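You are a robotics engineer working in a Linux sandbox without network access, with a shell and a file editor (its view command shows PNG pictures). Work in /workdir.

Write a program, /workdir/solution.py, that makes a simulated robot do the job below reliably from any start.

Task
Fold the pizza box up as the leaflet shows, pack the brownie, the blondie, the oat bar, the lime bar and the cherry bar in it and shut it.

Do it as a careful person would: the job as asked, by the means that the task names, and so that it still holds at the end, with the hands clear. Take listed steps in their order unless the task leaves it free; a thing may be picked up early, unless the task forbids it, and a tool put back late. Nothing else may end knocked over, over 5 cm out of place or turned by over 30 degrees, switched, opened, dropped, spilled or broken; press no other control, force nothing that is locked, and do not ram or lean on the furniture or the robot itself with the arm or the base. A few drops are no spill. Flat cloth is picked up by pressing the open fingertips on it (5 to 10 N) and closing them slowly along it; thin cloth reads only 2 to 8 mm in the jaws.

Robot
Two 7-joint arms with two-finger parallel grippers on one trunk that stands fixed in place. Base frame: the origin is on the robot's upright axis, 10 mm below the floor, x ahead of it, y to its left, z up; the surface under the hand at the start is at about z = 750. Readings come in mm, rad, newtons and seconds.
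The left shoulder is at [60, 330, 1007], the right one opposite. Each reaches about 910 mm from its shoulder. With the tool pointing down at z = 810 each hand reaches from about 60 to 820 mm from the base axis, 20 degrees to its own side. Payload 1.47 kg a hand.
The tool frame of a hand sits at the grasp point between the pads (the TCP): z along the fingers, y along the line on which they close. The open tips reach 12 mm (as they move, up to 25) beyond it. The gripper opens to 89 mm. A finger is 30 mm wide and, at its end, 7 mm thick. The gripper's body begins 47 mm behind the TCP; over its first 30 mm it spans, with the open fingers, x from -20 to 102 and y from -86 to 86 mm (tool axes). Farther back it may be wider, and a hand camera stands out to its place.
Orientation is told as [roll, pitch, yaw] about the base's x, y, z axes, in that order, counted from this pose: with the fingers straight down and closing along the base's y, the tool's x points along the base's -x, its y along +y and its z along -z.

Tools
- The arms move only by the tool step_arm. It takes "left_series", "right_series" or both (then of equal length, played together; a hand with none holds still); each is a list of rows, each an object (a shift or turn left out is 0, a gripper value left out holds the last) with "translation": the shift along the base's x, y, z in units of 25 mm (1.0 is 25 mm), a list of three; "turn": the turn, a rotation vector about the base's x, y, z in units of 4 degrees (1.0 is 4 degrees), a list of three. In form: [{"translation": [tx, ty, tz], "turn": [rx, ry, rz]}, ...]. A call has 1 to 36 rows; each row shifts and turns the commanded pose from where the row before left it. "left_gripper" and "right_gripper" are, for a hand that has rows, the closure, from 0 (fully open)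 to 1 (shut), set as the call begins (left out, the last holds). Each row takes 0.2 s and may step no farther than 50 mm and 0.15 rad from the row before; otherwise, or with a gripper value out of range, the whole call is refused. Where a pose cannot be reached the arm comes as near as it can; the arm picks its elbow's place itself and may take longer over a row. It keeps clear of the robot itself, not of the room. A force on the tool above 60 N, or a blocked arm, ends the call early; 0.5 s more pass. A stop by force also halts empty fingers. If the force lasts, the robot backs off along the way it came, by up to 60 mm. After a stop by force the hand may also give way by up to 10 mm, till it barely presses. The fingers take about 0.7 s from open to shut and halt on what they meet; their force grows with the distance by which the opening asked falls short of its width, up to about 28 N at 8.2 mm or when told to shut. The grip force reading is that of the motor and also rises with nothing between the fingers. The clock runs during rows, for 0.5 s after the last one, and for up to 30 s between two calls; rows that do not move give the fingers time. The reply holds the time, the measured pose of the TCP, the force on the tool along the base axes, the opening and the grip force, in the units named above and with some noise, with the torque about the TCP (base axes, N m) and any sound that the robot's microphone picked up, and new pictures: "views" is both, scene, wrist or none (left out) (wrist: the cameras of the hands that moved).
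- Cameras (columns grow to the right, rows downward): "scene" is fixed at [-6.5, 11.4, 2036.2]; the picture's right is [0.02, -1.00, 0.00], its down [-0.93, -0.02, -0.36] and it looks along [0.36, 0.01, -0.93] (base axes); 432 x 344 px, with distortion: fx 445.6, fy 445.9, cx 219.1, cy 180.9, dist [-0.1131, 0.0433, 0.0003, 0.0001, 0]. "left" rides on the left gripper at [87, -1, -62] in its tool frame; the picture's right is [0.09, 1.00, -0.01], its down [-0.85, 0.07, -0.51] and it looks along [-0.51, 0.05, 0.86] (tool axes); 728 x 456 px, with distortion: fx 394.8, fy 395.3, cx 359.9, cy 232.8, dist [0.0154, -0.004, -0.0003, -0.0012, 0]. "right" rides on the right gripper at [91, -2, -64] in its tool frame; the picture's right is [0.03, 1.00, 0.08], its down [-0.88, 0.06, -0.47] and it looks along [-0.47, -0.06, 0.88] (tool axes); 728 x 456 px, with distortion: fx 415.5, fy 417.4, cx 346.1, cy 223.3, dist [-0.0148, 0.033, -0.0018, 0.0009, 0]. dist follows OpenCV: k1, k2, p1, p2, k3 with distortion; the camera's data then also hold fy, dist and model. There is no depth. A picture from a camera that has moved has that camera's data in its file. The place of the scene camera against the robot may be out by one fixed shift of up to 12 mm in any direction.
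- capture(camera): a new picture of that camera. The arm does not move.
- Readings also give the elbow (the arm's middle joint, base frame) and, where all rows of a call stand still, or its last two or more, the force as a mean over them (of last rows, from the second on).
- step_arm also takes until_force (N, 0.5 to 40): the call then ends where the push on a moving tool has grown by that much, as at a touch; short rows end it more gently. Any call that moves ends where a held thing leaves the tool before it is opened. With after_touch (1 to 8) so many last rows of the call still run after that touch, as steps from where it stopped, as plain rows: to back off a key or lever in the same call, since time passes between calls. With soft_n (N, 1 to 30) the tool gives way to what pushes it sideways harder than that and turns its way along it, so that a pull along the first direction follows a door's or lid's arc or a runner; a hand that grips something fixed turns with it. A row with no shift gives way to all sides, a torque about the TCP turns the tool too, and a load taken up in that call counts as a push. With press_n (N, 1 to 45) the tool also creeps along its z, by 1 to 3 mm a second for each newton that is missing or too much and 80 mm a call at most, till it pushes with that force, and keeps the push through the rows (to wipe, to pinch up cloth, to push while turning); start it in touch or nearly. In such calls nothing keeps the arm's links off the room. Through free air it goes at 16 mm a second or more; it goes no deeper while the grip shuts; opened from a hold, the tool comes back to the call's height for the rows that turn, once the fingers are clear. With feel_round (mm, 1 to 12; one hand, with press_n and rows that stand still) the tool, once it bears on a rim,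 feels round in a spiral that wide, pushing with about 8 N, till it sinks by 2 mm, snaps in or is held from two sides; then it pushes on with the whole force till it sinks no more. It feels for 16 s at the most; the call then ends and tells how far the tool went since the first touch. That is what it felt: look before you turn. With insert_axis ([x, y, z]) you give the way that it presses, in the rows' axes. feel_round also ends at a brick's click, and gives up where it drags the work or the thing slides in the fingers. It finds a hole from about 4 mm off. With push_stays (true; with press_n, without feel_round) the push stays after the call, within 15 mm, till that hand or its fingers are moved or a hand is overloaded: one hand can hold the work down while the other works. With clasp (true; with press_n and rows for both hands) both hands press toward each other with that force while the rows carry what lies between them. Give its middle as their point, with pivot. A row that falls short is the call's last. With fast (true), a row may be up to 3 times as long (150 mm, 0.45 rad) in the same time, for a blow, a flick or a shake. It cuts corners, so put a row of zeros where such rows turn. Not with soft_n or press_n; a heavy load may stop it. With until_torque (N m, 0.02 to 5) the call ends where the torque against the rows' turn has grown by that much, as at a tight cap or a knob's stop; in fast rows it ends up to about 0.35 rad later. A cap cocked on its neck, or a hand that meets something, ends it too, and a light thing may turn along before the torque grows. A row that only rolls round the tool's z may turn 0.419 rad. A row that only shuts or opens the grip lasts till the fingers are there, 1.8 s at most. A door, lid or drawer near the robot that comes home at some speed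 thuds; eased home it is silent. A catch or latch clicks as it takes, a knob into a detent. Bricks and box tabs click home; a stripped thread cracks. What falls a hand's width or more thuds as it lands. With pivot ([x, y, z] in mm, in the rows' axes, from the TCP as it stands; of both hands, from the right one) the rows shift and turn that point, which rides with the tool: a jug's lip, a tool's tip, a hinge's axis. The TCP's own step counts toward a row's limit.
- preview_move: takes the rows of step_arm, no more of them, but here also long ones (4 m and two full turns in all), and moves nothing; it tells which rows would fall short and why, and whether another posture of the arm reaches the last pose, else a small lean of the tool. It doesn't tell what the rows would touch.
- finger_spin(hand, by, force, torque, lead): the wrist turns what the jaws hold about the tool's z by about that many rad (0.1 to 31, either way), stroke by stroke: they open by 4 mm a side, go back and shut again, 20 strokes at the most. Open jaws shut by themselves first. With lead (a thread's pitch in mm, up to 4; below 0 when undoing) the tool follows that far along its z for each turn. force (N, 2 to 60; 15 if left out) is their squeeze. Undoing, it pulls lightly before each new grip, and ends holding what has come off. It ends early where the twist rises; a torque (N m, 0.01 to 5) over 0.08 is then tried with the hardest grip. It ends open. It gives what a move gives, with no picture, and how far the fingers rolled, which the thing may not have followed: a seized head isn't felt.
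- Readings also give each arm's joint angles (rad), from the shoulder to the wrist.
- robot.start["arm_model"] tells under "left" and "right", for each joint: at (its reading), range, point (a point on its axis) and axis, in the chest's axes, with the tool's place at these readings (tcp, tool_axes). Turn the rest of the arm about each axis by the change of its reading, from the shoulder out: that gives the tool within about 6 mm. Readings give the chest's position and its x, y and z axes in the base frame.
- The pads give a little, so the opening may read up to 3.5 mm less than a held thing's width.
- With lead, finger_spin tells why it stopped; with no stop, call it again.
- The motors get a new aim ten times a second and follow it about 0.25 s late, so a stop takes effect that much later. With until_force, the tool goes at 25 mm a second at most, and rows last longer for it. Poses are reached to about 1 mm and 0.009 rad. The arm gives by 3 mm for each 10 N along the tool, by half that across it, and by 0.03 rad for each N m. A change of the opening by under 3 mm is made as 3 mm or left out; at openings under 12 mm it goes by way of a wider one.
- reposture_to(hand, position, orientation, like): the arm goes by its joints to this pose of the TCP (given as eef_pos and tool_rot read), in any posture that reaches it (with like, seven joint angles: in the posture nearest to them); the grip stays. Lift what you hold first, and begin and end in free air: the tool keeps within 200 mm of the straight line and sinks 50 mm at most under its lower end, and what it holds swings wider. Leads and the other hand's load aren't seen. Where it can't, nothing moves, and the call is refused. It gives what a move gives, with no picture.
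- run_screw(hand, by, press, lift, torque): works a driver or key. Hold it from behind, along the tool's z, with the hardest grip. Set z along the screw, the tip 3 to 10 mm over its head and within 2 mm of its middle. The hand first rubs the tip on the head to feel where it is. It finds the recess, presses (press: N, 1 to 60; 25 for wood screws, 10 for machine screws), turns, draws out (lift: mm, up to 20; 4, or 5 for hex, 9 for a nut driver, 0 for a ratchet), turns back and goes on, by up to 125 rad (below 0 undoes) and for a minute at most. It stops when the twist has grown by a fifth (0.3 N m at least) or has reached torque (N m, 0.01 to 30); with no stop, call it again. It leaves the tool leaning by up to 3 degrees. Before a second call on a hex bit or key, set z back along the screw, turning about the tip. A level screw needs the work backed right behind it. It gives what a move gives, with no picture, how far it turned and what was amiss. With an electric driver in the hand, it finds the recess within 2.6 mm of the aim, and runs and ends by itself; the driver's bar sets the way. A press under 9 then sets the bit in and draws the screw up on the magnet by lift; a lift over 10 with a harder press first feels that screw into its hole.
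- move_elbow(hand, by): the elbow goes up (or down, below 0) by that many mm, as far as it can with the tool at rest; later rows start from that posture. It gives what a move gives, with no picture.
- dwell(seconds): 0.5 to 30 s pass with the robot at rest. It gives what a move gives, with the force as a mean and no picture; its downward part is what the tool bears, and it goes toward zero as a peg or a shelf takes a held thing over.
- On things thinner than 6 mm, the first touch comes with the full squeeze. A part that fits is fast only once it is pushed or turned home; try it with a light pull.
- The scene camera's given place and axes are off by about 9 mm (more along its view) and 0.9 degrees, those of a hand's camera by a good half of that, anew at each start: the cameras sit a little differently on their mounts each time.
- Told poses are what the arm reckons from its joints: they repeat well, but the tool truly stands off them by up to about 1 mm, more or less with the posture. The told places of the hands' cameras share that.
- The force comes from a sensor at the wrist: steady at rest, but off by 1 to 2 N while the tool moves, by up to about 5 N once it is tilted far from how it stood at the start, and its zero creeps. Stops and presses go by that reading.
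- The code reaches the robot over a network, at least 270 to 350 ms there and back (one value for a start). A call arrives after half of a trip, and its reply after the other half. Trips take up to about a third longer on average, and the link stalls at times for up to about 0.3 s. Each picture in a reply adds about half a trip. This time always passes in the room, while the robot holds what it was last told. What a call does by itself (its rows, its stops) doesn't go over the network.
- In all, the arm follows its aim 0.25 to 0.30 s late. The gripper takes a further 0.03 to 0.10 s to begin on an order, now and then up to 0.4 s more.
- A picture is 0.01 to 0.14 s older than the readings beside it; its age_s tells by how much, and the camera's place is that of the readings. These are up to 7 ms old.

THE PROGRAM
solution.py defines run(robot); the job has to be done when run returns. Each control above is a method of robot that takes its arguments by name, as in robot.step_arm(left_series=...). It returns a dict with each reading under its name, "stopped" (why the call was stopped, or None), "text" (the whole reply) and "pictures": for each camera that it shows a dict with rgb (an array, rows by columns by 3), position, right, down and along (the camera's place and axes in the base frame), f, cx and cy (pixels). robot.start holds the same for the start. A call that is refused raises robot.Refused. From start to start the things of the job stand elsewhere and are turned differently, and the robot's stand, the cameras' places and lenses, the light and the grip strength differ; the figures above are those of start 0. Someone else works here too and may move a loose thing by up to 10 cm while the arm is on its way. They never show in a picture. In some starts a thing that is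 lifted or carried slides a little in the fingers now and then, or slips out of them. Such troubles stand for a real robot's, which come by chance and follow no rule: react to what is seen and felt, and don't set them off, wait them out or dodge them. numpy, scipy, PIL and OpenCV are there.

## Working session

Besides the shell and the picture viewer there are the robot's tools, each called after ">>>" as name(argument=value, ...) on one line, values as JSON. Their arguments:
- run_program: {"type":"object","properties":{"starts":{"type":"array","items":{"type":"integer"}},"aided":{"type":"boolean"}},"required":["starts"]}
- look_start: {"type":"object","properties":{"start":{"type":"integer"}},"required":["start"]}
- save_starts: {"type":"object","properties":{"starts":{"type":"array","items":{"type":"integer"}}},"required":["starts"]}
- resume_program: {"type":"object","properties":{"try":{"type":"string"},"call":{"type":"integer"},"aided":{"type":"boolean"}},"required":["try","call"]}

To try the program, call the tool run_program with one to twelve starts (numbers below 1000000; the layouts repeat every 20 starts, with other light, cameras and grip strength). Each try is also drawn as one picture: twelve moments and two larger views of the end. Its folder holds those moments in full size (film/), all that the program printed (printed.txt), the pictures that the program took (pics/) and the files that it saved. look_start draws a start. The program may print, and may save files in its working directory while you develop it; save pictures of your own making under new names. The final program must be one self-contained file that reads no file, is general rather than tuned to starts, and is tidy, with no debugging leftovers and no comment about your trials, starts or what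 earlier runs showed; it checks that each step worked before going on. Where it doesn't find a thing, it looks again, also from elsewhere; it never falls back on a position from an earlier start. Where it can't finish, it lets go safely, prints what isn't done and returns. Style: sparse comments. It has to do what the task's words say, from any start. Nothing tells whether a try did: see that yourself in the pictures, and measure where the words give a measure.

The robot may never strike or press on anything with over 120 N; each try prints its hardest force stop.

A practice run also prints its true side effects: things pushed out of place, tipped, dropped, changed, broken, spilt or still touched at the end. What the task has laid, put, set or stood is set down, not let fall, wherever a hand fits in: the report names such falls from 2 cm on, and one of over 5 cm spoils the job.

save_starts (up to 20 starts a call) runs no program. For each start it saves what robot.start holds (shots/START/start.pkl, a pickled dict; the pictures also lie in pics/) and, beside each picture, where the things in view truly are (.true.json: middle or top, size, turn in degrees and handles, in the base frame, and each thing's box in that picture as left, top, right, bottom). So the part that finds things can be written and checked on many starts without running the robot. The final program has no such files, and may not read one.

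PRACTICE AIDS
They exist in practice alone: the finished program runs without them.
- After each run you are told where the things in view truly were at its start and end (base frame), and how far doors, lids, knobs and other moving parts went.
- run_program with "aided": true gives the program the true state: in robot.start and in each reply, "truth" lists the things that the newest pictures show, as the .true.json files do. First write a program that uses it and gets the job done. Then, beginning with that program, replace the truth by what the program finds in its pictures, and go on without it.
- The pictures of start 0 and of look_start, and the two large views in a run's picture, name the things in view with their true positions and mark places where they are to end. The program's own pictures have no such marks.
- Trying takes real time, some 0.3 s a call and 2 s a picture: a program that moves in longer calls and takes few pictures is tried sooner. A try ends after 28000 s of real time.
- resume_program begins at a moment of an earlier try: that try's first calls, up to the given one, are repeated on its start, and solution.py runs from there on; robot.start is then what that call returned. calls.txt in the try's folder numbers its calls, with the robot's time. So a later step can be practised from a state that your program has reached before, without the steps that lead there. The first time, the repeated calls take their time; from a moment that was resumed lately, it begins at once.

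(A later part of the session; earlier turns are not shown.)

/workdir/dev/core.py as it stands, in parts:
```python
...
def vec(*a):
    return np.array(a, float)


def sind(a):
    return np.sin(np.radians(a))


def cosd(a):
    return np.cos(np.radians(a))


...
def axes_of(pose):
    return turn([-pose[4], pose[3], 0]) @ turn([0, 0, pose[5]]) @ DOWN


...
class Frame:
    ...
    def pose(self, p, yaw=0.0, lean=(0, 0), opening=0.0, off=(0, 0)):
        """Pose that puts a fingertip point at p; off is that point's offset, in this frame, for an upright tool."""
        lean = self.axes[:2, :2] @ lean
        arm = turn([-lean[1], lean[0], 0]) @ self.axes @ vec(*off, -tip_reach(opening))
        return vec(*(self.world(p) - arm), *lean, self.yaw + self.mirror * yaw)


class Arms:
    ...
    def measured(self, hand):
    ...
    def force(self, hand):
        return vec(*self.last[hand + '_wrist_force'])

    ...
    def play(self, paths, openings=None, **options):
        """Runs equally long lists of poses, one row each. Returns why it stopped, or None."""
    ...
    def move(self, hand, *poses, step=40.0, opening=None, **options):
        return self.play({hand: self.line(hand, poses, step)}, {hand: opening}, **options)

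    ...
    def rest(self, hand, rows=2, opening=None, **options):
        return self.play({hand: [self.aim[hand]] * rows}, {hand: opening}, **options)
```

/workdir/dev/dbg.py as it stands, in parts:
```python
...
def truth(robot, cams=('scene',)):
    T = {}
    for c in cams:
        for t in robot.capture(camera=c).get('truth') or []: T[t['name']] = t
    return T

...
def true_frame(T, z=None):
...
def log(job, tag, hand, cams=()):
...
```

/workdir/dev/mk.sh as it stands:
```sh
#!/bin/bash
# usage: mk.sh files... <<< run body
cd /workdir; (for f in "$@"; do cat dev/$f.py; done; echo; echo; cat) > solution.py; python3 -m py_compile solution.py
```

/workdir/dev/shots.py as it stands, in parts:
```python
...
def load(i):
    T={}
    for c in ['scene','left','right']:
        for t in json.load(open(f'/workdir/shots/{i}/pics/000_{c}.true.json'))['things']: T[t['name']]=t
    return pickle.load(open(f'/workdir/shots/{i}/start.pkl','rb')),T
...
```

```bash
cd /workdir && for r in 013 014 015 016 017; do echo "=== $r"; sed -n '/^def run/,$p' runs/${r}_start6/solution.py | cut -c1-220; cut -c1-170 runs/${r}_start6/printed.txt | head -24; done; echo; cut -c1-200 runs/019_start6/printed.txt
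```

```text
=== 013
def run(robot):
    b = Bot(robot)
    F = Frame((460.1, -26.9, 733.1), -0.475)
    Q = rot('y', -4) @ rot('z', -270)
    at = V(0, 44.4, 12.2)
    def log(tag):
        p, R = b.pose('right'); pc, Rc = b.cmd['right']
        print(tag, F.inv(pc + Rc @ at), F.inv(p + R @ at), b.force('right'), b.angles(), b.T.get('pizza box', {}).get('centre'), b.extra())
    b.rows({'left': [b.cmd['left']] * 8}, press_n=38, insert_axis=[0, 0, -1], push_stays=True)
    d = 10
    b.rows({'right': [F.tip(-134 + x, -45, 0 + max(0, x) * .15, Q, at) for x in (-1, 2, 5, d)]}, views='wrist'); log('in')
    for zs in ((4, 6, 8), (10, 12, 15), (18, 22, 26), (30, 34)):
        b.rows({'right': [F.tip(-134 + d + max(z - 3, 0) ** 2 / 90, -45, z, Q, at) for z in zs]}, views='wrist'); log('up')
    b.go(right=F.tip(-140, -45, 25, Q, at), views='wrist'); log('released')
in [-124.   -45.     1.5] [-123.5  -44.3    2.4] [ 0.5 -0.3  1.6] {} [461.0, -28.0, 734.0] []
up [-123.7  -45.     8. ] [-123.4  -45.2    8.7] [ 0.  -0.1  0.1] {} [461.0, -28.0, 734.0] []
up [-122.4  -45.    15. ] [-122.1  -44.8   15.6] [ 0.3 -0.1  0.1] {} [461.0, -28.0, 734.0] []
up [-118.1  -45.    26. ] [-117.7  -45.    26.5] [-0.1 -0.2  0.2] {} [461.0, -28.0, 734.0] []
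up [-113.3  -45.    34. ] [-113.6  -44.8   34.5] [ 0.2 -0.2  0.3] {} [461.0, -28.0, 734.0] []
released [-140.  -45.   25.] [-139.9  -44.4   25.4] [0.2 0.  0. ] {} [461.0, -28.0, 734.0] []
=== 014
def run(robot):
    b = Bot(robot)
    F = Frame((460.1, -26.9, 733.1), -0.475)
    Q = rot('y', -4) @ rot('z', -270)
    at = V(0, 44.4, 12.2)
    def log(tag):
        p, R = b.pose('right'); pc, Rc = b.cmd['right']
        print(tag, F.inv(pc + Rc @ at), F.inv(p + R @ at), b.force('right'), b.angles(), b.T.get('pizza box', {}).get('centre'), b.extra())
    b.rows({'left': [b.cmd['left']] * 8}, press_n=38, insert_axis=[0, 0, -1], push_stays=True)
    d = 10
    b.rows({'right': [F.tip(-134 + x, -45, -1.5 + max(0, x) * .15, Q, at) for x in (-2, -1, 0, 2, 5, d)]}, views='wrist'); log('in')
    for zs in ((4, 6, 8), (10, 12, 15), (18, 22, 26), (30, 34)):
        b.rows({'right': [F.tip(-134 + d + max(z - 3, 0) ** 2 / 90, -45, z, Q, at) for z in zs]}, views='wrist'); log('up')
    b.go(right=F.tip(-140, -45, 25, Q, at), views='wrist'); log('released')
in [-124.  -45.    0.] [-133.   -44.7   -0.3] [-14.4  -0.2   4.4] {} [461.0, -28.0, 734.0] []
up [-123.7  -45.     8. ] [-131.6  -45.4    5.4] [-11.4   0.7  -1. ] {'left side': 6.7} [462.0, -28.0, 734.0] []
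up [-122.4  -45.    15. ] [-122.3  -45.3   14.9] [0.  0.  0.1] {} [462.0, -28.0, 734.0] []
up [-118.1  -45.    26. ] [-117.4  -44.4   26.6] [0.2 0.  0.2] {} [462.0, -28.0, 734.0] []
up [-113.3  -45.    34. ] [-113.   -44.4   34.3] [ 0.2 -0.1 -0.1] {} [462.0, -28.0, 734.0] []
released [-140.  -45.   25.] [-139.1  -44.4   24.7] [ 0.1 -0.1  0.2] {} [463.0, -28.0, 734.0] []
=== 015
def run(robot):
    b = Bot(robot)
    F = Frame((460.1, -26.9, 733.1), -0.475)
    at = V(-15, -23, 23.6)
    I = np.eye(3)
    def log(tag):
        p, R = b.pose('right'); pc, Rc = b.cmd['right']
        print(tag, F.inv(pc + Rc @ at), F.inv(p + R @ at), b.force('right'), b.angles(), b.T.get('pizza box', {}).get('centre'))
    def W(x, z, roll, yaw):
        Q = rot('z', yaw) @ rot('x', roll)
        lead = max(0, -46 * np.sin(np.radians(yaw)))
        return F.tip(-134 + x - lead, -65, z, Q, at)
    b.go(right=W(-6, 3, 0, -7), grip=0.6)
    d = 10
    b.rows({'right': [W(x, -1, 0, -7) for x in (-4, -2, 0, 3, 6, d)] + [W(d, 0, r, -7) for r in (2, 4, 5.5)]}, views='wrist'); log('rolled')
    b.rows({'right': [W(d, 0, 5.5, y) for y in (-3, 0, 3, 7)]}, views='wrist'); log('swapped')
    for zs in ((4, 6, 8), (10, 12), (15, 18), (22, 26), (30, 34)):
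        b.rows({'right': [W(d + z ** 2 / 90, z, 5.5, 7) for z in zs]}, views='wrist'); log('up')
    b.go(right=W(-6, 25, 0, 0), step=5, views='wrist'); log('released')
    if b.angles().get('left side', 0) < 8: return
    b.go(right=W(-6, 2, 0, 0))
    b.rows({'right': [W(48 + 6 - 48 * np.cos(np.radians(t)), 2 + (t - 25) * .5, 0, 0) for t in range(25, 75, 5)]})
    for ang in (70, 90, 110, 130, 150):
        h = 30 if ang < 120 else 25 if ang < 140 else 17
        b.go(right=W(48 + (h * np.tan(np.radians(ang - 90)) if ang > 90 else -48 * np.cos(np.radians(ang))), h + 1.5, 0, 0), step=4, views='wrist'); log('pushed %s' % ang)
        b.go(right=W(2, 15, 0, 0), step=5, views='wrist'); log('released')
    robot.dwell(seconds=20); b.cap('right'); log('later')
rolled [-129.6  -65.     0. ] [-137.4  -64.8   -0.6] [-13.2  -0.4   4.9] {'left side': 2.8} [461.0, -27.0, 734.0]
swapped [-124.  -65.    0.] [-131.6  -65.4   -1.1] [-13.1  -1.4   4.3] {'left side': 2.2} [462.0, -28.0, 734.0]
up [-123.3  -65.     8. ] [-130.   -64.8    5.3] [-10.    1.2  -2. ] {'left side': 8.5} [463.0, -28.0, 734.0]
up [-122.4  -65.    12. ] [-122.6  -65.3   11.6] [0.  0.  0.1] {} [463.0, -28.0, 734.0]
up [-120.4  -65.    18. ] [-120.   -64.5   18. ] [0.  0.  0.2] {} [463.0, -28.0, 734.0]
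up [-116.5  -65.    26. ] [-116.3  -64.9   25.5] [-0.3 -0.1  0. ] {} [463.0, -28.0, 734.0]
up [-111.2  -65.    34. ] [-111.1  -64.7   34. ] [-0.1  0.  -0.1] {} [463.0, -28.0, 734.0]
released [-140.  -65.   25.] [-139.3  -64.4   25.3] [ 0.1  0.2 -0.4] {} [463.0, -28.0, 734.0]
=== 016
def run(robot):
    b = Bot(robot)
    F = Frame((460.1, -26.9, 733.1), -0.475)
    Q = rot('y', -3) @ rot('z', -270)
    at = V(0, 44.4, 12.2)
    def log(tag):
        p, R = b.pose('right'); pc, Rc = b.cmd['right']
        print(tag, F.inv(pc + Rc @ at), F.inv(p + R @ at), b.force('right'), b.angles(), b.T.get('pizza box', {}).get('centre'), b.extra())
    b.rows({'left': [b.cmd['left']] * 8}, press_n=38, insert_axis=[0, 0, -1], push_stays=True)
    d = 7
    b.rows({'right': [F.tip(-134 + x, -45, -1.5 + max(0, x) * .3, Q, at) for x in (-2, -1, 0, 2, 5, d)]}); log('in')
    for y in (-55, -65, -45):
        b.go(right=F.tip(-134 + d, y, 0.6, Q, at), step=4); log('slide')
    b.go(right=F.tip(-138, -45, 0.6, Q, at))
    d = 13
    b.rows({'right': [F.tip(-134 + x, -45, -1.5 + max(0, x) * .15, Q, at) for x in (-2, -1, 0, 4, 9, d)] + [F.tip(-134 + d + max(z - 3, 0) ** 2 / 80, -45, z, Q, at) for z in (6, 18, 30)]}, views='wrist'); log('up')
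    b.go(right=F.tip(-140, -45, 25, Q, at), views='wrist'); log('released')
in [-127.   -45.     0.6] [-133.1  -44.4   -0.2] [-9.5  1.1  2.2] {} [461.0, -28.0, 734.0] []
slide [-127.   -55.     0.6] [-132.3  -52.9   -0.2] [-8.6  3.6  0.9] {} [462.0, -28.0, 734.0] []
slide [-127.   -65.     0.6] [-131.7  -63.1   -0.1] [-7.8  3.3  0.7] {} [462.0, -28.0, 734.0] []
slide [-127.   -45.     0.6] [-131.5  -47.3   -0.3] [-6.7 -3.5  2.9] {} [462.0, -28.0, 734.0] []
up [-111.9  -45.    30. ] [-111.5  -44.3   30.2] [0.1 0.  0. ] {} [463.0, -28.0, 734.0] []
released [-140.  -45.   25.] [-140.1  -45.2   25.2] [ 0.1 -0.2  0.3] {} [463.0, -28.0, 734.0] []
=== 017
def run(robot):
    b = Bot(robot)
    F = Frame((460.1, -26.9, 733.1), -0.475)
    Q = rot('z', -270)
    at = V(-15, 0, 24)
    def log(tag):
        p, R = b.pose('right'); pc, Rc = b.cmd['right']
        print(tag, F.inv(p + R @ at), b.force('right'), b.angles())
    b.rows({'left': [b.cmd['left']] * 8}, press_n=38, insert_axis=[0, 0, -1], push_stays=True)
    p, R = b.cmd['right']; b.go(right=(p + V(-3, 0, 30), R))
    W = lambda y, z: F.tip(-106, y, z, Q, at)
    b.go(right=W(-152, 15), grip=1)
    b.go(right=W(-152, 0.5))
    b.go(right=W(-135, 0.5), step=1.5, until_force=3); log('edge')
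    p, R = b.pose('right'); ye = F.inv(p + R @ at)[1]; L = -88 - ye
    d = 9
    b.rows({'right': [W(ye + x, -1) for x in (-1, 0, 4, d)] + [W(-88 - (L - d) * np.cos(t), (L - d) * np.sin(t)) for t in np.radians((4, 10, 17, 25))]}, views='wrist'); log('up')
    b.rows({'right': [W(-88 - (L - d) * np.cos(t), (L - d) * np.sin(t)) for t in np.radians((32, 40))]}, views='wrist'); log('up')
    b.go(right=W(ye - 5, 20), step=5, views='wrist'); log('released')
    if b.angles().get('left front ear', 0) < 3: return
    b.go(right=W(ye - 5, 0))
    b.rows({'right': [W(ye + x, 0) for x in (-1, 0, 4, d)] + [W(-88 - (L - d) * np.cos(t), (L - d) * np.sin(t) * .6) for t in np.radians((10, 20, 30, 40, 50, 60))]}, views='wrist'); log('up')
    for ang in (70, 90, 110, 130, 150):
        h = 30 if ang < 120 else 25 if ang < 140 else 17
        b.go(right=W(-88 + (h * np.tan(np.radians(ang - 90)) if ang > 90 else -L * np.cos(np.radians(ang))), h + 1.5), step=4, views='wrist'); log('pushed %s' % ang)
        b.go(right=W(-140, 10), step=5, views='wrist'); log('released')
    robot.dwell(seconds=20); b.cap('right'); log('later')
edge [-106.1 -148.     0.6] [ 0.  -0.5  0. ] {}
up [-105.7 -143.4   21.8] [  0.9 -20.3   6.6] {'left front ear': 21.5}
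up [-105.5 -127.1   33.1] [-0.1 -0.8 -0.1] {'left front ear': 50.2}
released [-104.4 -153.2   19.9] [ 0.1 -0.1  0. ] {'left front ear': 22.7}
up [-105.4 -113.1   27. ] [-0.1 -0.4  0. ] {'left front ear': 66.2}
pushed 70 [-105.5 -108.6   31.7] [ 0.  -0.8 -0.3] {'left front ear': 70.8}
released [-104.8 -139.7   10.2] [-0.2  0.   0.1] {'left front ear': 35.1}
pushed 90 [-105.8  -87.9   31.1] [-0.3 -1.3 -0.1] {'left front ear': 92.8}
released [-105.4 -138.6    9.6] [0.1 0.  0. ] {'left front ear': 46.1}
pushed 110 [-105.8  -76.    31.9] [ 0.  -0.9  0.7] {'left front ear': 113.2}
released [-105.5 -138.9   10.2] [0.1 0.  0.2] {'left front ear': 57.5}
pushed 130 [-106.   -66.4   27.5] [ 0.2 -0.6  0.6] {'left front ear': 131.7}
released [-104.9 -140.7   10.8] [ 0.2  0.2 -0.1] {'left front ear': 67.4}
pushed 150 [-105.7  -57.5   19.9] [-0.1 -0.3  0.6] {'left front ear': 151.3}
released [-104.7 -140.2   11.2] [0.  0.  0.2] {'left front ear': 79.1}
later [-104.7 -140.2   11.2] [0.  0.  0.2] {'left front ear': 79.1}

table t=22 [-155.1 -120.7    0. ] F [-0.1  0.2  0. ] o0.0 oth [-10.8   8.2  41.6]   
ear t=24 [-137.5 -115.    22.3] F [ 0.  -0.1  0.2] o0.0 oth [-10.2   7.8  40.7] Lfe=3 box [ 1.  -0.4] 0.2 
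rel t=27 [-152.9 -121.5    2.1] F [ 0.2 -0.1 -0.3] o0.0 oth [-10.5   7.2  40.7] Lfe=3 box [ 1.  -0.4] 0.2 
up t=29 [-129.9  -84.9   26.7] F [-0.1  0.2 -0.1] o0.0 oth [-10.2   7.1  40.4] Ls=1 Lfe=5 box [ 1.  -0.6] 0.0 
90 t=33 [-102.2  -55.1   29.3] F [0.3 0.1 0.4] o0.0 oth [ 2.3 -4.9 10.7] Ls=1 Lfe=5 box [ 1.  -0.6] 0.0 
150 t=35 [-72.8 -54.8  21. ] F [0.2 0.1 0.5] o0.0 oth [ 1.4 -3.8 10.2] Ls=1 Lfe=5 box [ 1.  -0.6] 0.0 
flat t=39 [-64.7 -55.2   4.2] F [ 0.1 -0.2  0.9] o0.0 oth [ 1.2 -3.5 10. ] Ls=1 Lfe=5 box [ 1.  -0.6] 0.0 
rel t=42 [-124.4  -54.7   59.4] F [ 0.2 -0.3  0.2] o0.0 oth [ 1.9 -3.5  9.5] Ls=1 Lfe=5 box [ 1.  -0.4] 0.2 
table t=55 [ 155.  -120.7   -0.2] F [0.2 0.2 0.5] o0.0 oth [ 1.3 -3.   9.8]   
ear t=58 [ 137.5 -115.    16.7] F [-0.1 -0.2  0.2] o0.0 oth [-0.5 -1.7  9.3] Ls=1 Rfe=1 box [-2.6  1. ] -1.1 
rel t=60 [ 152.6 -121.4    1.6] F [-0.   0.1  0.2] o0.0 oth [-0.5 -1.6  9.6] Ls=1 Rfe=1 box [-2.6  1. ] -1.1 
up t=63 [129.4 -85.5  26.8] F [-0.3 -0.1  0.1] o0.0 oth [-0.5 -2.   9. ] Ls=1 Rfe=1 box [-2.6  1. ] -1.1 
90 t=65 [102.9 -54.9  30.1] F [0.1 0.  0.3] o0.0 oth [-0.3 -1.7  9.4] Ls=1 Rfe=1 box [-2.6  1. ] -1.1 
150 t=67 [ 72.5 -55.1  21.1] F [ 0.3 -0.1  0.2] o0.0 oth [-0.8 -1.1  9.7] Ls=1 Rfe=1 box [-2.6  1. ] -1.1 
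flat t=71 [ 64.8 -55.5   4. ] F [0.3 0.1 1. ] o0.0 oth [-0.1 -1.7  9.2] Ls=1 Rfe=1 box [-2.6  1. ] -1.1 
rel t=74 [124.3 -55.4  59.9] F [0.2 0.2 0.3] o0.0 oth [-0.6 -1.3  9.7] Ls=1 Rfe=1 box [-2.6  1. ] -1.1 
```

```bash
cd /workdir && cat dev/shots.py && python3 - <<'EOF'
import json,glob,numpy as np
for i in range(20):
    T={}
    for f in glob.glob(f'shots/{i}/pics/*.true.json'):
        for t in json.load(open(f))['things']: T[t['name']]=t
    b=T.get('pizza box'); s=T.get('marble slab')
    oth=[(n[:14],[int(v) for v in t.get('centre',t.get('top'))[:2]]) for n,t in T.items() if not n.startswith('pizza box') and n not in('marble slab','brownie','blondie','oat bar','lime bar','cherry bar')]
    print(i,b and ([int(v) for v in b['centre']],int(b['yaw'])), s and ([int(v) for v in s['centre'][:2]],int(s['yaw'])),oth)
EOF
```

```text
import json,pickle,numpy as np,cv2
def load(i):
    T={}
    for c in ['scene','left','right']:
        for t in json.load(open(f'/workdir/shots/{i}/pics/000_{c}.true.json'))['things']: T[t['name']]=t
    return pickle.load(open(f'/workdir/shots/{i}/start.pkl','rb')),T
def loadpic(path):
    p=json.load(open(path[:-4]+'.json')); p={k:(np.array(v) if isinstance(v,list) else v) for k,v in p.items()}
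    p['rgb']=cv2.imread(path)[:,:,::-1].copy(); return p
def proj(p,P):
    d=np.asarray(P,float)-p['position']; z=d@p['along']; z=np.where(z>1,z,np.nan)
    x=d@p['right']/z; y=d@p['down']/z
    k1,k2,p1,p2,k3=p['dist']; r=x*x+y*y; s=1+r*(k1+r*(k2+r*k3))
    return np.stack([p['f']*(x*s+2*p1*x*y+p2*(r+2*x*x))+p['cx'],p['fy']*(y*s+p1*(r+2*y*y)+2*p2*x*y)+p['cy']],-1)
def sample(p,P):
    uv=np.nan_to_num(proj(p,P),nan=-99).astype(np.float32)
    return cv2.remap(p['rgb'],uv[...,0],uv[...,1],cv2.INTER_LINEAR)
0 ([399, 26, 751], 6) ([603, -119], -91) []
1 ([460, -171, 744], 29) None []
2 ([469, -78, 736], 33) None []
3 ([453, 86, 738], -15) None []
4 ([467, -139, 741], 6) None []
5 ([408, -58, 739], 2) None []
6 ([460, -27, 734], 0) None []
7 ([508, -131, 734], 8) None []
8 ([389, 18, 747], 9) None []
9 ([427, -192, 750], 19) None []
10 ([452, 169, 745], -22) ([698, -13], 91) [('pulp strainer', [502, -400]), ('spouted juice ', [685, -465])]
11 ([351, -15, 740], -5) None []
12 ([392, -59, 735], 177) None []
13 ([380, -63, 732], -5) None []
14 ([407, -77, 748], -2) None []
15 ([476, -203, 741], 11) None []
16 ([428, 35, 744], 19) None []
17 ([600, -281, 736], 10) ([730, 69], -74) []
18 ([444, 9, 741], 3) None [('drip dish', [413, -613]), ('juicer base', [459, -752]), ('pulp strainer', [371, -444])]
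19 ([533, -1, 732], -1) None []
```

View /workdir/v/scenes0.png

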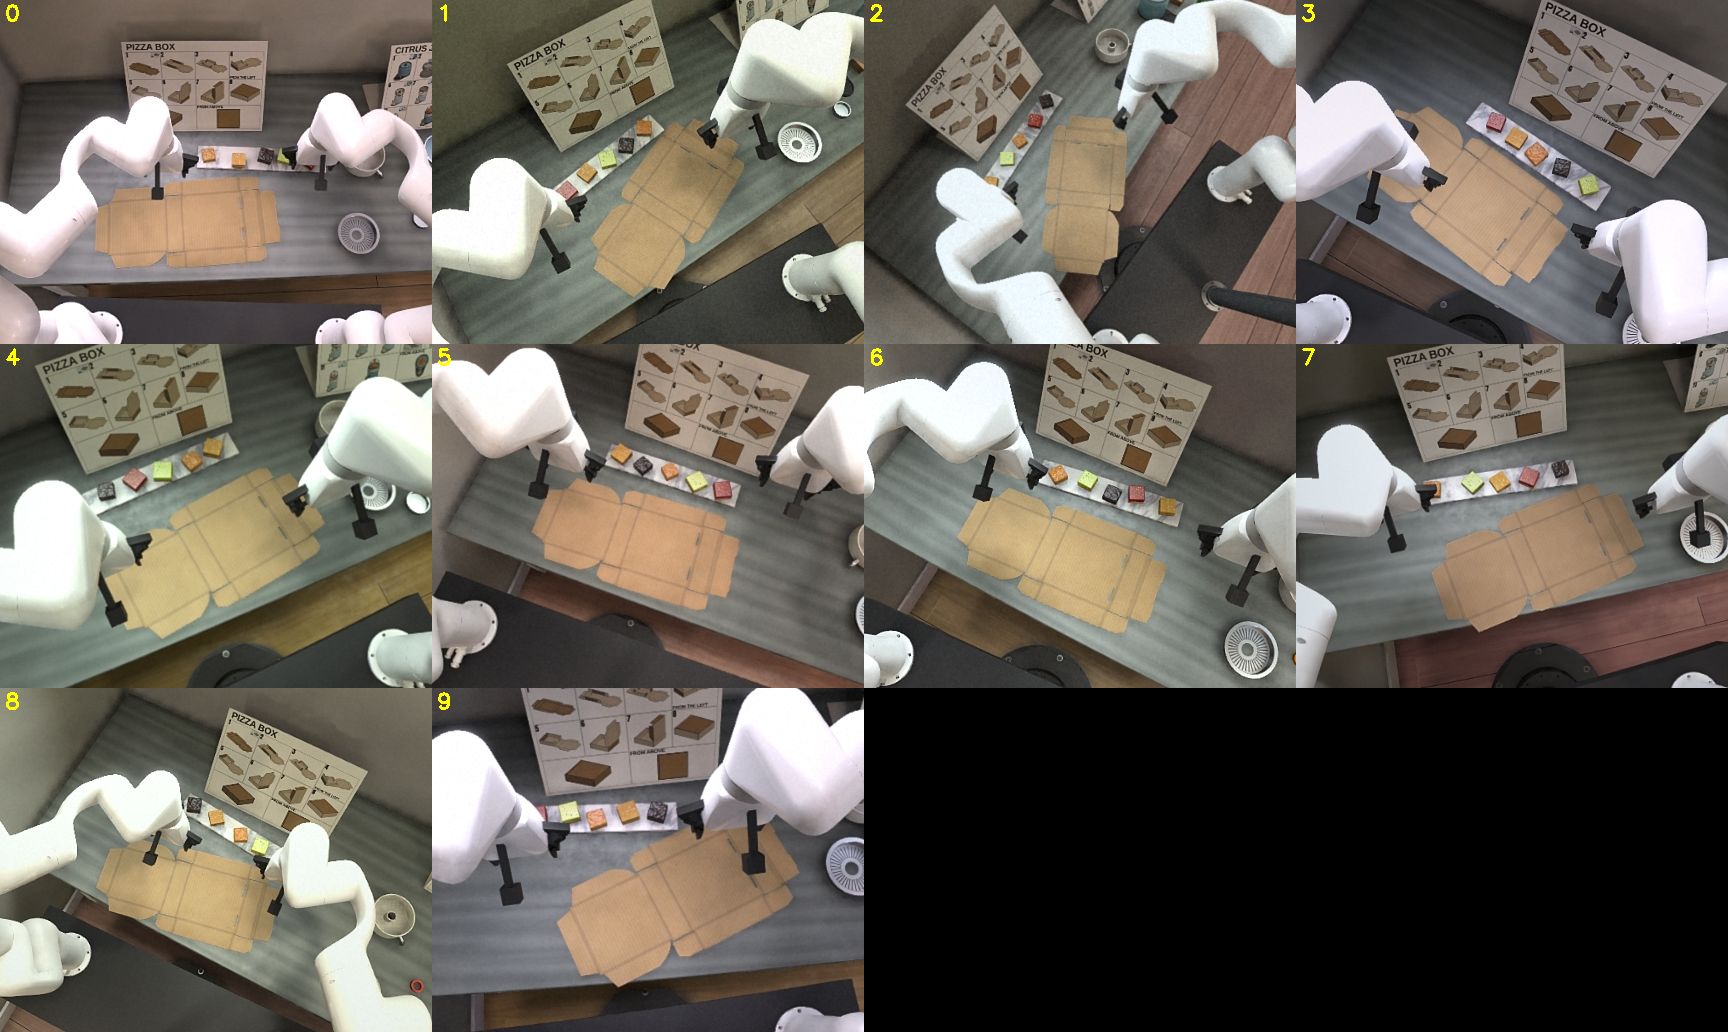

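```bash
cd /workdir && cat > dev/exp.py <<'EOF'


class Job:
    def __init__(self, robot, z=None):
        self.arms = Arms(robot)
        self.box = true_frame(truth(robot, ('scene',) if z is None else ('scene', 'left', 'right')), z)
        self.A, self.B = ('right', 'left') if self.box.mirror > 0 else ('left', 'right')

    def relocate(self):
        self.box = true_frame(truth(self.arms.robot, ('scene', 'left', 'right')), self.box.origin[2]) or self.box

    def hold(self, hand, x, y, force, opening=40, lean=15):
        a, F = self.arms, self.box
        s = 1 if hand == self.B else -1
        P = lambda z: F.pose((x, y, z), 270 * s, (0, lean * s), opening)
        a.move(hand, P(90), P(14), opening=opening)
        a.move(hand, P(0), step=2, until_force=3)
        a.rest(hand, 7, press_n=force, insert_axis=[0, 0, -1], push_stays=True)

    def pair(self, x, z, lean=0, y=0):
        F = self.box
        return {self.A: F.pose((-x, y, z), 0, (-lean, 0), 0, (15, 0)), self.B: F.pose((x, y, z), 180, (lean, 0), 0, (-15, 0))}
EOF
python3 - <<'EOF'
import re
s=open('/workdir/dev/core.py').read()
s+='''
    def both(self, *stations, step=40.0, openings=None, **options):
        """Moves both hands in step through stations, each a dict of poses."""
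        paths, here = {h: [] for h in stations[0]}, dict(self.aim)
        for station in stations:
            d = {h: station[h] - here[h] for h in paths}
            n = max(1, *(int(np.ceil(max(np.linalg.norm(v[:3]) / step, np.linalg.norm(v[3:]) / 7.5))) for v in d.values()))
            for h in paths:
                paths[h] += [here[h] + d[h] * i / n for i in range(1, n + 1)]
            here = station
        return self.play(paths, openings, **options)
'''
open('/workdir/dev/core.py','w').write(s)
EOF
dev/mk.sh core dbg exp <<'EOF'
def run(robot):
    j = Job(robot); a = j.arms; A, B = j.A, j.B
    a.both(j.pair(140, 150), j.pair(140, 10), openings={A: 0, B: 0})
    for h in (A, B):
        a.move(h, j.pair(140, -4)[h], step=1.5, until_force=2); log(j, 'table', h)
    a.both(j.pair(138, -1))
    def arc(t, d): return j.pair(86.5 + (48 - d) * cosd(t), (48 - d) * sind(t) - .7)
    a.both(j.pair(134.5, -1), arc(0, 5), arc(0, 12), arc(0, 19)); log(j, 'in', A, [A, B]); log(j, 'in', B)
    a.both(arc(6, 19), arc(14, 19), arc(22, 19), arc(30, 19)); log(j, 'up', A, [A, B]); log(j, 'up', B)
    a.both(arc(38, 17), arc(46, 14)); log(j, 'up', A, [A, B]); log(j, 'up', B)
    a.both(j.pair(142, 28), step=6); log(j, 'rel', A, [A, B]); log(j, 'rel', B)
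EOF
```

```text
(no output)
```

>>> run_program(starts=[6], aided=true)

```text
start 6: the program ran to its end; ended at 26 s after 17 calls; force stops 0; side effects: the hand isn't clear of brownie; picture: runs/020_start6/film.png
truly, at the start (base frame, mm): pizza box middle [460.0, -27.0, 734.0], turned 0.0 degrees; brownie middle [668.0, -16.0, 755.0], turned -3.0 degrees; pizza box inside top [460.0, -25.0, 736.0], turned 0.0 degrees; blondie middle [692.0, -168.0, 755.0], turned 16.0 degrees; oat bar middle [666.0, 146.0, 755.0], turned 142.0 degrees; lime bar middle [681.0, 62.0, 756.0], turned 172.0 degrees; cherry bar middle [694.0, -77.0, 756.0], turned 20.0 degrees; pizza box right lid wing middle [563.0, 202.0, 734.0], turned to 0.0 degrees (shut 90.0, open 0.0); pizza box lid middle [462.0, 199.0, 734.0], turned to 0.0 degrees (shut 90.0, open 0.0); pizza box right back ear middle [572.0, 87.0, 734.0], turned to 0.0 degrees (shut 90.0, open 0.0); pizza box back wall middle [461.0, 89.0, 734.0], turned to -0.0 degrees (shut 90.0, open 0.0); pizza box lid flap middle [463.0, 305.0, 734.0], turned to 0.0 degrees (shut 90.0, open 0.0); pizza box left lid wing middle [362.0, 203.0, 734.0], turned to 0.0 degrees (shut 90.0, open 0.0); pizza box inner wall middle [459.0, -197.0, 734.0], turned to 0.0 degrees (shut 90.0, open 0.0); pizza box left back ear middle [351.0, 89.0, 734.0], turned to 0.0 degrees (shut 90.0, open 0.0); pizza box wall top middle [459.0, -170.0, 734.0], turned to -0.0 degrees (shut 90.0, open 0.0)
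truly, at the end (base frame, mm): pizza box middle [473.0, -23.0, 734.0], turned 3.0 degrees; brownie middle [668.0, -16.0, 755.0], turned -3.0 degrees; pizza box inside top [473.0, -21.0, 736.0], turned 3.0 degrees; blondie middle [692.0, -168.0, 755.0], turned 16.0 degrees; oat bar middle [666.0, 146.0, 755.0], turned 142.0 degrees; lime bar middle [681.0, 62.0, 756.0], turned 172.0 degrees; cherry bar middle [694.0, -77.0, 756.0], turned 20.0 degrees; pizza box right side middle [584.0, -18.0, 736.0], turned to 4.5 degrees (shut 90.0, open 0.0); pizza box left side middle [363.0, -29.0, 734.0], turned to 0.5 degrees (shut 90.0, open 0.0); marble slab middle [678.0, -3.0, 738.0], turned -87.0 degrees; pizza box right front ear middle [589.0, -135.0, 736.0], turned to -0.1 degrees (shut 90.0, open 0.0); pizza box left back ear middle [357.0, 86.0, 734.0], turned to 0.0 degrees (shut 90.0, open 0.0); pizza box right back ear middle [578.0, 97.0, 736.0], turned to -0.0 degrees (shut 90.0, open 0.0); pizza box left front ear middle [369.0, -146.0, 734.0], turned to 0.0 degrees (shut 90.0, open 0.0); pizza box front wall middle [479.0, -139.0, 734.0], turned to 0.1 degrees (shut 90.0, open 0.0); pizza box back wall middle [468.0, 92.0, 734.0], turned to 0.0 degrees (shut 90.0, open 0.0)
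truly, parts that move: pizza box right lid wing turns from 90 (shut) to 0 (open) degrees: 0 at the start, 0 to 0 on the way, 0 at the end; pizza box lid turns from 90 (shut) to 0 (open) degrees: 0 at the start, 0 to 0 on the way, 0 at the end; pizza box right back ear turns from 90 (shut) to 0 (open) degrees: 0 at the start, 0 to 0 on the way, -0 at the end; pizza box back wall turns from 90 (shut) to 0 (open) degrees: -0 at the start, -0 to 0.1 on the way, 0 at the end; pizza box lid flap turns from 90 (shut) to 0 (open) degrees: 0 at the start, 0 to 0 on the way, 0 at the end; pizza box left lid wing turns from 90 (shut) to 0 (open) degrees: 0 at the start, 0 to 0 on the way, 0 at the end; pizza box inner wall turns from 90 (shut) to 0 (open) degrees: 0 at the start, 0 to 0 on the way, 0 at the end; pizza box left back ear turns from 90 (shut) to 0 (open) degrees: 0 at the start, 0 to 0 on the way, 0 at the end
table t=10 [-155.3    1.6   -0.3] F [0.1 0.  0.2] o0.0 oth [ 0.2  0.  -0.1]   
table t=12 [154.9  -0.7  -0.1] F [ 0.4 -0.1  0.6] o0.0 oth [ 0.1 -0.1  0. ]   
in t=15 [-147.6    0.4    0.2] F [-32.1  -2.8  17.1] o0.0 oth [28.   0.8  0.4] Rs=8 box [1.5 3.7] 1.3 
in t=15 [150.4   7.5   8.2] F [28.   0.8  0.4] o0.0 oth [-32.1  -2.8  17.1]   
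up t=18 [-126.4   -0.1   13.7] F [-0.1 -0.  -0.1] o0.0 oth [-0.1 -0.1 -0.2] Rs=4 box [13.3  3.8] 3.2 
up t=18 [127.2   0.   14.9] F [-0.1 -0.1 -0.2] o0.0 oth [-0.1 -0.  -0.1]   
up t=21 [-125.2   -0.7   23.9] F [-0.1 -0.1 -0.1] o0.0 oth [-0.1 -0.2 -0.1] Rs=4 box [13.3  3.8] 3.2 
up t=21 [124.7  -0.   23.6] F [-0.1 -0.2 -0.1] o0.0 oth [-0.1 -0.1 -0.1]   
rel t=24 [-157.4   -0.7   27.7] F [0. 0. 0.] o0.0 oth [ 0.  -0.3  0.1] Rs=4 box [13.3  3.8] 3.2 
rel t=24 [156.5  -0.1  27.5] F [ 0.  -0.3  0.1] o0.0 oth [0. 0. 0.]
```

```bash
cd /workdir && python3 - <<'EOF'
import pickle,numpy as np
s=pickle.load(open('shots/6/start.pkl','rb'))
print(s.keys()); print(s['arm_model'].keys()); print(s['arm_model']['right'])
EOF
dev/mk.sh core dbg exp <<'EOF'
def run(robot):
    import pickle
    j = Job(robot); a = j.arms; A, B = j.A, j.B; R = []
    def rec(*hs):
        for h in hs: R.append((h, a.aim[h].copy(), a.measured(h), a.force(h), vec(*a.last[h + '_torque']), vec(*a.last[h + '_joint angles'])))
    a.both(j.pair(150, 150), j.pair(150, 10), openings={A: 0, B: 0}); rec(A, B)
    for x, z, y in ((150, -8, 0), (150, -15, 0), (160, -15, 0), (146, -15, 0), (150, -15, 10), (150, -15, -10), (150, 5, 0), (138, 3, 0), (138, -2, 0)):
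        a.both(j.pair(x, z, 0, y), step=5); rec(A, B)
    for x in (130, 124, 118):
        d = 134.5 - x
        a.both({A: j.pair(x, -2 + d * .3)[A], B: j.pair(x, -2 - d * .55)[B]}, step=4); rec(A, B); log(j, 'in', A); log(j, 'in', B)
    a.both(j.pair(140, 0), j.pair(140, 60), step=8)
    F = j.box
    for X, Y in ((-60, 150), (70, 170)):
        P = lambda x, y, z: {A: F.pose((X + x, -Y + y, z), -270), B: F.pose((X + x, Y + y, z), 270)}
        a.both(P(0, 0, 60), P(0, 0, 8)); rec(A, B)
        for p in ((0, 0, -10), (10, 0, -10), (-10, 0, -10), (0, 10, -10), (0, -10, -10), (0, 0, 8)):
            a.both(P(*p), step=5); rec(A, B)
    pickle.dump((robot.start['arm_model'], robot.start['chest position'], robot.start['chest axes'], R), open('rec.pkl', 'wb'))
EOF
```

```text
dict_keys(['stopped', 'text', 'time_s', 'left_eef_pos', 'left_tool_rot', 'left_wrist_force', 'left_torque', 'left_opening', 'left_grasp_force', 'left_joint angles', 'left_elbow', 'right_eef_pos', 'right_tool_rot', 'right_wrist_force', 'right_torque', 'right_opening', 'right_grasp_force', 'right_joint angles', 'right_elbow', 'chest position', 'chest axes', 'pictures', 'arm_model'])
dict_keys(['left', 'right'])
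{'at': [1.62734, -0.55851, -1.24896, 1.96803, -0.53564, 1.39609, -2.60752], 'range': [[-3.05433, 3.05433], [-2.02458, 2.05949], [-3.05433, 3.05433], [-0.05236, 3.15905], [-3.05433, 3.05433], [-1.65806, 3.10669], [-3.05433, 3.05433]], 'point': [[60.0, -330.0, 0.0], [60.0, -330.0, 0.0], [68.8, -485.0, 248.5], [117.7, -468.1, 257.3], [438.2, -324.7, 263.5], [438.2, -324.7, 263.5], [503.6, -286.0, 166.5]], 'axis': [[0.0, 0.0, 1.0], [-0.9984, -0.0565, 0.0], [0.0299, -0.529, 0.8481], [-0.3613, 0.7854, 0.5027], [0.8479, 0.501, -0.1735], [-0.5087, 0.8609, 0.0], [0.0003, 0.0001, -1.0]], 'slides': [False, False, False, False, False, False, False], 'tcp': [503.7, -286.0, 16.7], 'tool_axes': [[-1.0, 0.0004, -0.0003], [0.0004, 1.0, 0.0001], [0.0003, 0.0001, -1.0]]}
```

>>> run_program(starts=[6], aided=true)

```text
start 6: the program ran to its end; ended at 59 s after 30 calls; force stops 0; side effects: none; picture: runs/021_start6/film.png
truly, at the start (base frame, mm): pizza box middle [460.0, -27.0, 734.0], turned 0.0 degrees; brownie middle [668.0, -16.0, 755.0], turned -3.0 degrees; pizza box inside top [460.0, -25.0, 736.0], turned 0.0 degrees; blondie middle [692.0, -168.0, 755.0], turned 16.0 degrees; oat bar middle [666.0, 146.0, 755.0], turned 142.0 degrees; lime bar middle [681.0, 62.0, 756.0], turned 172.0 degrees; cherry bar middle [694.0, -77.0, 756.0], turned 20.0 degrees; pizza box right lid wing middle [563.0, 202.0, 734.0], turned to 0.0 degrees (shut 90.0, open 0.0); pizza box lid middle [462.0, 199.0, 734.0], turned to 0.0 degrees (shut 90.0, open 0.0); pizza box right back ear middle [572.0, 87.0, 734.0], turned to 0.0 degrees (shut 90.0, open 0.0); pizza box back wall middle [461.0, 89.0, 734.0], turned to -0.0 degrees (shut 90.0, open 0.0); pizza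 box lid flap middle [463.0, 305.0, 734.0], turned to 0.0 degrees (shut 90.0, open 0.0); pizza box left lid wing middle [362.0, 203.0, 734.0], turned to 0.0 degrees (shut 90.0, open 0.0); pizza box inner wall middle [459.0, -197.0, 734.0], turned to 0.0 degrees (shut 90.0, open 0.0); pizza box left back ear middle [351.0, 89.0, 734.0], turned to 0.0 degrees (shut 90.0, open 0.0); pizza box wall top middle [459.0, -170.0, 734.0], turned to -0.0 degrees (shut 90.0, open 0.0)
truly, at the end (base frame, mm): pizza box middle [457.0, -28.0, 734.0], turned 1.0 degrees; brownie middle [678.0, -16.0, 755.0], turned -1.0 degrees; pizza box inside top [457.0, -27.0, 736.0], turned 1.0 degrees; blondie middle [708.0, -167.0, 755.0], turned 18.0 degrees; oat bar middle [670.0, 146.0, 755.0], turned 144.0 degrees; lime bar middle [688.0, 62.0, 756.0], turned 174.0 degrees; cherry bar middle [706.0, -77.0, 756.0], turned 22.0 degrees; pizza box right back ear middle [565.0, 89.0, 734.0], turned to 0.0 degrees (shut 90.0, open 0.0); pizza box right lid wing middle [553.0, 203.0, 734.0], turned to 0.1 degrees (shut 90.0, open 0.0); pizza box right front ear middle [570.0, -143.0, 734.0], turned to 0.0 degrees (shut 90.0, open 0.0); pizza box inner wall middle [460.0, -198.0, 734.0], turned to 0.2 degrees (shut 90.0, open 0.0); pizza box wall top middle [460.0, -172.0, 734.0], turned to -0.2 degrees (shut 90.0, open 0.0); pizza box front wall middle [459.0, -144.0, 734.0], turned to 0.0 degrees (shut 90.0, open 0.0); pizza box back wall middle [454.0, 87.0, 734.0], turned to -0.0 degrees (shut 90.0, open 0.0); pizza box lid middle [452.0, 198.0, 734.0], turned to 0.0 degrees (shut 90.0, open 0.0); pizza box right side middle [567.0, -26.0, 734.0], turned to 0.0 degrees (shut 90.0, open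 0.0)
truly, parts that move: pizza box right lid wing turns from 90 (shut) to 0 (open) degrees: 0 at the start, 0 to 0.1 on the way, 0.1 at the end; pizza box lid turns from 90 (shut) to 0 (open) degrees: 0 at the start, 0 to 0.1 on the way, 0 at the end; pizza box right back ear turns from 90 (shut) to 0 (open) degrees: 0 at the start, 0 to 0 on the way, 0 at the end; pizza box back wall turns from 90 (shut) to 0 (open) degrees: -0 at the start, -0.1 to -0 on the way, -0 at the end; pizza box lid flap turns from 90 (shut) to 0 (open) degrees: 0 at the start, 0 to 0 on the way, 0 at the end; pizza box left lid wing turns from 90 (shut) to 0 (open) degrees: 0 at the start, 0 to 0.2 on the way, 0.2 at the end; pizza box inner wall turns from 90 (shut) to 0 (open) degrees: 0 at the start, 0 to 0.3 on the way, 0.2 at the end; pizza box left back ear turns from 90 (shut) to 0 (open) degrees: 0 at the start, 0 to 0 on the way, 0 at the end
in t=22 [-148.4    2.6   -0.1] F [-8.4 -0.3  8.1] o0.0 oth [ 7.1 -1.6  3.1]   
in t=22 [150.3  -0.9   0.2] F [ 7.1 -1.6  3.1] o0.0 oth [-8.4 -0.3  8.1]   
in t=23 [-148.3    2.5    0.1] F [-16.8   0.2   6.7] o0.0 oth [15.3 -1.6  4. ]   
in t=23 [150.3  -0.    0.5] F [15.3 -1.6  4. ] o0.0 oth [-16.8   0.2   6.7]   
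in t=24 [-148.2    1.8    0.3] F [-24.5   0.8   4.5] o0.0 oth [24.2 -2.1  4.4]   
in t=24 [150.5   1.6   0.5] F [24.2 -2.1  4.4] o0.0 oth [-24.5   0.8   4.5]
```

```bash
cd /workdir && cat > dev/fitk.py <<'EOF'
import pickle,sys,glob
exec(open('/workdir/dev/core.py').read())
from scipy.optimize import nnls
np.set_printoptions(precision=2,suppress=True,linewidth=200)
def fk(m,q):
    R=np.eye(3);t=np.zeros(3);P=[];A=[]
    for p,a,d in zip(np.array(m['point']),np.array(m['axis']),q-np.array(m['at'])):
        P.append(R@p+t);A.append(R@a);S=Rotation.from_rotvec(A[-1]*d).as_matrix()
        R=S@R;t=S@(t-P[-1])+P[-1]
    return np.array(P),np.array(A),R@m['tcp']+t
X=[];Y=[]
for f in sys.argv[1:]:
    M,cp,ca,R=pickle.load(open(f,'rb'))
    for h,aim,me,F,T,q in R:
        P,A,tcp=fk(M[h],q)
        J=np.vstack([np.cross(A,tcp-P).T/1000,A.T])
        tau=J.T@np.r_[F,T]
        d=np.r_[me[:3]-aim[:3],Rotation.from_matrix(axes_of(me)@axes_of(aim).T).as_rotvec()*100]
        X.append(J*tau*np.array([1000]*3+[100]*3)[:,None]);Y.append(d)
X=np.array(X);Y=np.array(Y)
c,_=nnls(X.reshape(-1,7),Y.ravel());print('k',1/np.maximum(c,1e-6))
r=Y-X@c;print('rms',r.std(0),Y.std(0))
for i in range(14,26):print(R[i][0],R[i][3],Y[i],r[i])
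EOF
python3 dev/fitk.py runs/021_start6/rec.pkl
```

```text
k [2942.89  542.54  461.04  910.44  291.47  356.88  105.66]
rms [1.35 1.05 3.27 0.78 0.56 0.2 ] [4.97 4.31 6.6  0.8  1.27 0.49]
right [-0.2  0.  -0.1] [ 0.04  1.02 -0.98  0.    0.4  -0.23] [ 0.12  1.05 -0.93  0.02  0.39 -0.23]
left [ 0.3 -0.5 -0.1] [ 0.15 -0.6  -1.08  0.2   0.2   0.21] [ 0.22 -0.41 -1.08  0.23  0.2   0.23]
right [-0.1  0.   0. ] [ 0.04  0.93 -1.08  0.    0.4  -0.23] [ 0.08  0.92 -1.06  0.01  0.39 -0.24]
left [ 0.3  0.2 -0.1] [-0.45 -1.01 -0.88  0.2   0.2   0.21] [-0.58 -1.26 -0.81  0.17  0.21  0.18]
right [-1.5 -2.   9. ] [ 0.14  1.83  1.92  0.2   0.2  -0.33] [-0.73  0.7   0.54 -0.26  0.3  -0.18]
left [-0.6  0.3  4.1] [ 0.35 -1.61  1.92  0.    0.    0.21] [-1.14 -0.64 -1.7   0.35  0.52  0.2 ]
right [-8.4 -0.2  8.1] [-3.16  2.6   0.57  0.21  0.9   0.37] [-0.06  0.54  0.14 -0.06  0.34 -0.12]
left [ 7.1 -1.7  3.1] [ 5.05 -0.88  4.7  -0.31 -1.    0.51] [-0.54 -0.41 -2.19  0.33  0.65  0.29]
right [-16.8   0.3   6.7] [-8.76  2.65 -1.03 -0.29  2.1   0.87] [-0.73  0.52  0.25 -0.1   0.64 -0.26]
left [15.3 -1.7  4. ] [10.65  0.07  8.3  -0.71 -2.6   0.9 ] [-0.83 -1.25 -3.6   0.15  0.55  0.35]
right [-24.5   1.    4.5] [-14.36   2.1   -2.63  -0.49   3.3    1.38] [-1.44 -0.15  0.44  0.13  0.92 -0.4 ]
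left [24.2 -2.3  4.4] [16.45  1.62 11.6  -0.91 -4.2   1.21] [-0.81 -1.42 -5.19  0.19  0.42  0.31]
```

```bash
cd /workdir && python3 - <<'EOF'
s=open('dev/fitk.py').read()
s=s.replace("X.append(J*tau*np.array([1000]*3+[100]*3)[:,None])","X.append(np.c_[J*tau*np.array([1000]*3+[100]*3)[:,None],np.r_[F[:2],0,0,0,0],np.r_[0,0,F[2],0,0,0],np.r_[0,0,0,T*100]])").replace("reshape(-1,7)","reshape(-1,10)")
s=s.replace("for i in range(14,26):print(R[i][0],R[i][3],Y[i],r[i])","print(c[7:])\nfor i in list(range(2,8))+list(range(22,32))+list(range(42,46)):print(R[i][0],R[i][3],R[i][4],Y[i],r[i])")
open('dev/fitk.py','w').write(s)
EOF
python3 dev/fitk.py runs/021_start6/rec.pkl
```

```text
k [   1119.38    1064.65     809.67     659.28 1000000.      1124.87 1000000.         5.76       4.82      29.63]
rms [0.68 0.84 0.8  0.15 0.33 0.18] [4.97 4.31 6.6  0.8  1.27 0.49]
[0.17 0.21 0.03]
right [-4.9 -6.  27.8] [-0.13  0.03 -0.02] [ 1.14  3.42  7.62  0.4  -0.   -0.53] [ 0.21  1.18 -1.   -0.11  0.12 -0.36]
left [-4.1  1.9 11.8] [0.09 0.16 0.01] [ 0.45 -1.7   8.02 -0.2   0.   -0.09] [-1.2   0.06 -0.33  0.08  0.3  -0.06]
right [ -8.3 -10.9  48.7] [-0.26  0.12 -0.03] [ 1.64  3.92 14.62  0.7   0.19 -0.53] [-0.14  0.25 -0.5  -0.07  0.19 -0.2 ]
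left [-6.9  4.5 20.5] [ 0.1   0.29 -0.01] [ 1.55 -2.7  14.82 -0.3  -0.2  -0.09] [-1.71 -0.66  0.47  0.3   0.28 -0.05]
right [ 8.7 -7.9 41. ] [-0.24  0.06  0.09] [10.24  4.74 14.82  1.2  -0.22 -1.03] [ 0.15  0.27 -0.4  -0.09  0.73 -0.25]
left [-7.6  0.9 20.2] [0.06 0.32 0.  ] [ 0.55 -5.22 14.92 -0.8  -0.19  0.01] [-1.4   0.06 -0.06  0.18  0.2   0.36]
right [-16.8   0.3   6.7] [ 0.    0.26 -0.01] [-8.76  2.65 -1.03 -0.29  2.1   0.87] [-0.16  1.3  -1.19 -0.05  0.51 -0.15]
left [15.3 -1.7  4. ] [-0.05 -0.33  0.02] [10.65  0.07  8.3  -0.71 -2.6   0.9 ] [-0.87 -0.85 -1.16  0.24  0.46  0.12]
right [-24.5   1.    4.5] [0.02 0.47 0.02] [-14.36   2.1   -2.63  -0.49   3.3    1.38] [-0.93  0.93 -0.86  0.05  0.5  -0.28]
left [24.2 -2.3  4.4] [-0.03 -0.46  0.03] [16.45  1.62 11.6  -0.91 -4.2   1.21] [-1.15 -0.64 -1.62  0.26  0.2  -0.06]
right [0.  0.2 0. ] [-0.02  0.    0.  ] [-0.15 -0.27 -1.28  0.    0.   -0.21] [-0.16 -0.38 -1.3   0.06  0.01 -0.22]
left [ 0.1 -0.2  0.1] [0.02 0.01 0.  ] [ 0.84 -1.76 -0.78  0.    0.   -0.15] [ 0.75 -1.62 -0.87 -0.05 -0.01 -0.14]
right [-11.5  -6.3  43.6] [-0.09  0.26  0.01] [ 2.75  2.13 12.82  0.5  -0.31 -0.31] [ 0.27  0.45 -0.3  -0.26 -0.27 -0.13]
left [-7.3  3.9 29.1] [0.13 0.16 0.  ] [ 2.84 -3.06 12.32 -0.71 -0.69 -0.05] [ 0.12 -0.46  1.36 -0.17 -0.2  -0.05]
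right [-12.1  -2.8  40.7] [-0.12  0.27 -0.01] [ 1.65  3.82 12.52  0.7  -0.21 -0.21] [-0.25  0.51 -0.12  0.   -0.22 -0.23]
left [-8.7  1.2 29.5] [0.08 0.22 0.02] [ 2.04 -5.17 12.52 -0.81 -0.69 -0.25] [-0.2  -0.85  0.98 -0.   -0.33 -0.05]
right [-7.2 -1.2 25.7] [-0.08  0.18 -0.03] [ 3.43  0.86 12.32  0.39 -0.8  -0.31] [ 0.06 -0.54  1.5  -0.07 -0.23 -0.12]
left [-6.6  2.4 23.1] [0.14 0.11 0.02] [ 2.97 -2.62 12.42 -0.41 -0.9   0.15] [-0.54 -1.01  1.25 -0.12 -0.01  0.02]
right [-8.1 -0.4 26.8] [-0.05  0.19 -0.02] [ 2.83  1.65 12.42  0.59 -0.81 -0.31] [-0.51 -0.48  0.88 -0.04 -0.2  -0.26]
left [-6.8  1.4 24.2] [0.09 0.2  0.07] [ 3.07 -4.44 12.52 -0.51 -0.9  -0.05] [-0.72 -1.9   0.33  0.04 -0.17 -0.24]
```

```bash
cd /workdir && python3 - <<'EOF'
s=open('dev/fitk.py').read()
s=s.replace("np.r_[0,0,0,T*100]])","np.r_[0,0,0,T*100],np.eye(6)*(h=='left'),np.eye(6)*(h=='right')])").replace("reshape(-1,10)","reshape(-1,22)")
s=s.replace("c,_=nnls(X.reshape(-1,22),Y.ravel())","c=np.linalg.lstsq(X.reshape(-1,22),Y.ravel(),rcond=None)[0];print(c[:7]*1000)")
s=s[:s.index('for i in list')].replace("print('k',1/np.maximum(c,1e-6))","").replace("print(c[7:])","print(c[7:10]*100,c[10:])")
open('dev/fitk.py','w').write(s)
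EOF
python3 dev/fitk.py runs/021_start6/rec.pkl
```

```text
[  0.56   0.95   1.57   1.41   0.75   1.03 -15.07]
rms [0.62 0.54 0.57 0.12 0.33 0.15] [4.97 4.31 6.6  0.8  1.27 0.49]
[18.01 24.27  3.08] [-0.28 -1.03 -0.54  0.04 -0.02  0.01  0.11  0.72 -1.24 -0.07  0.1  -0.14]
```

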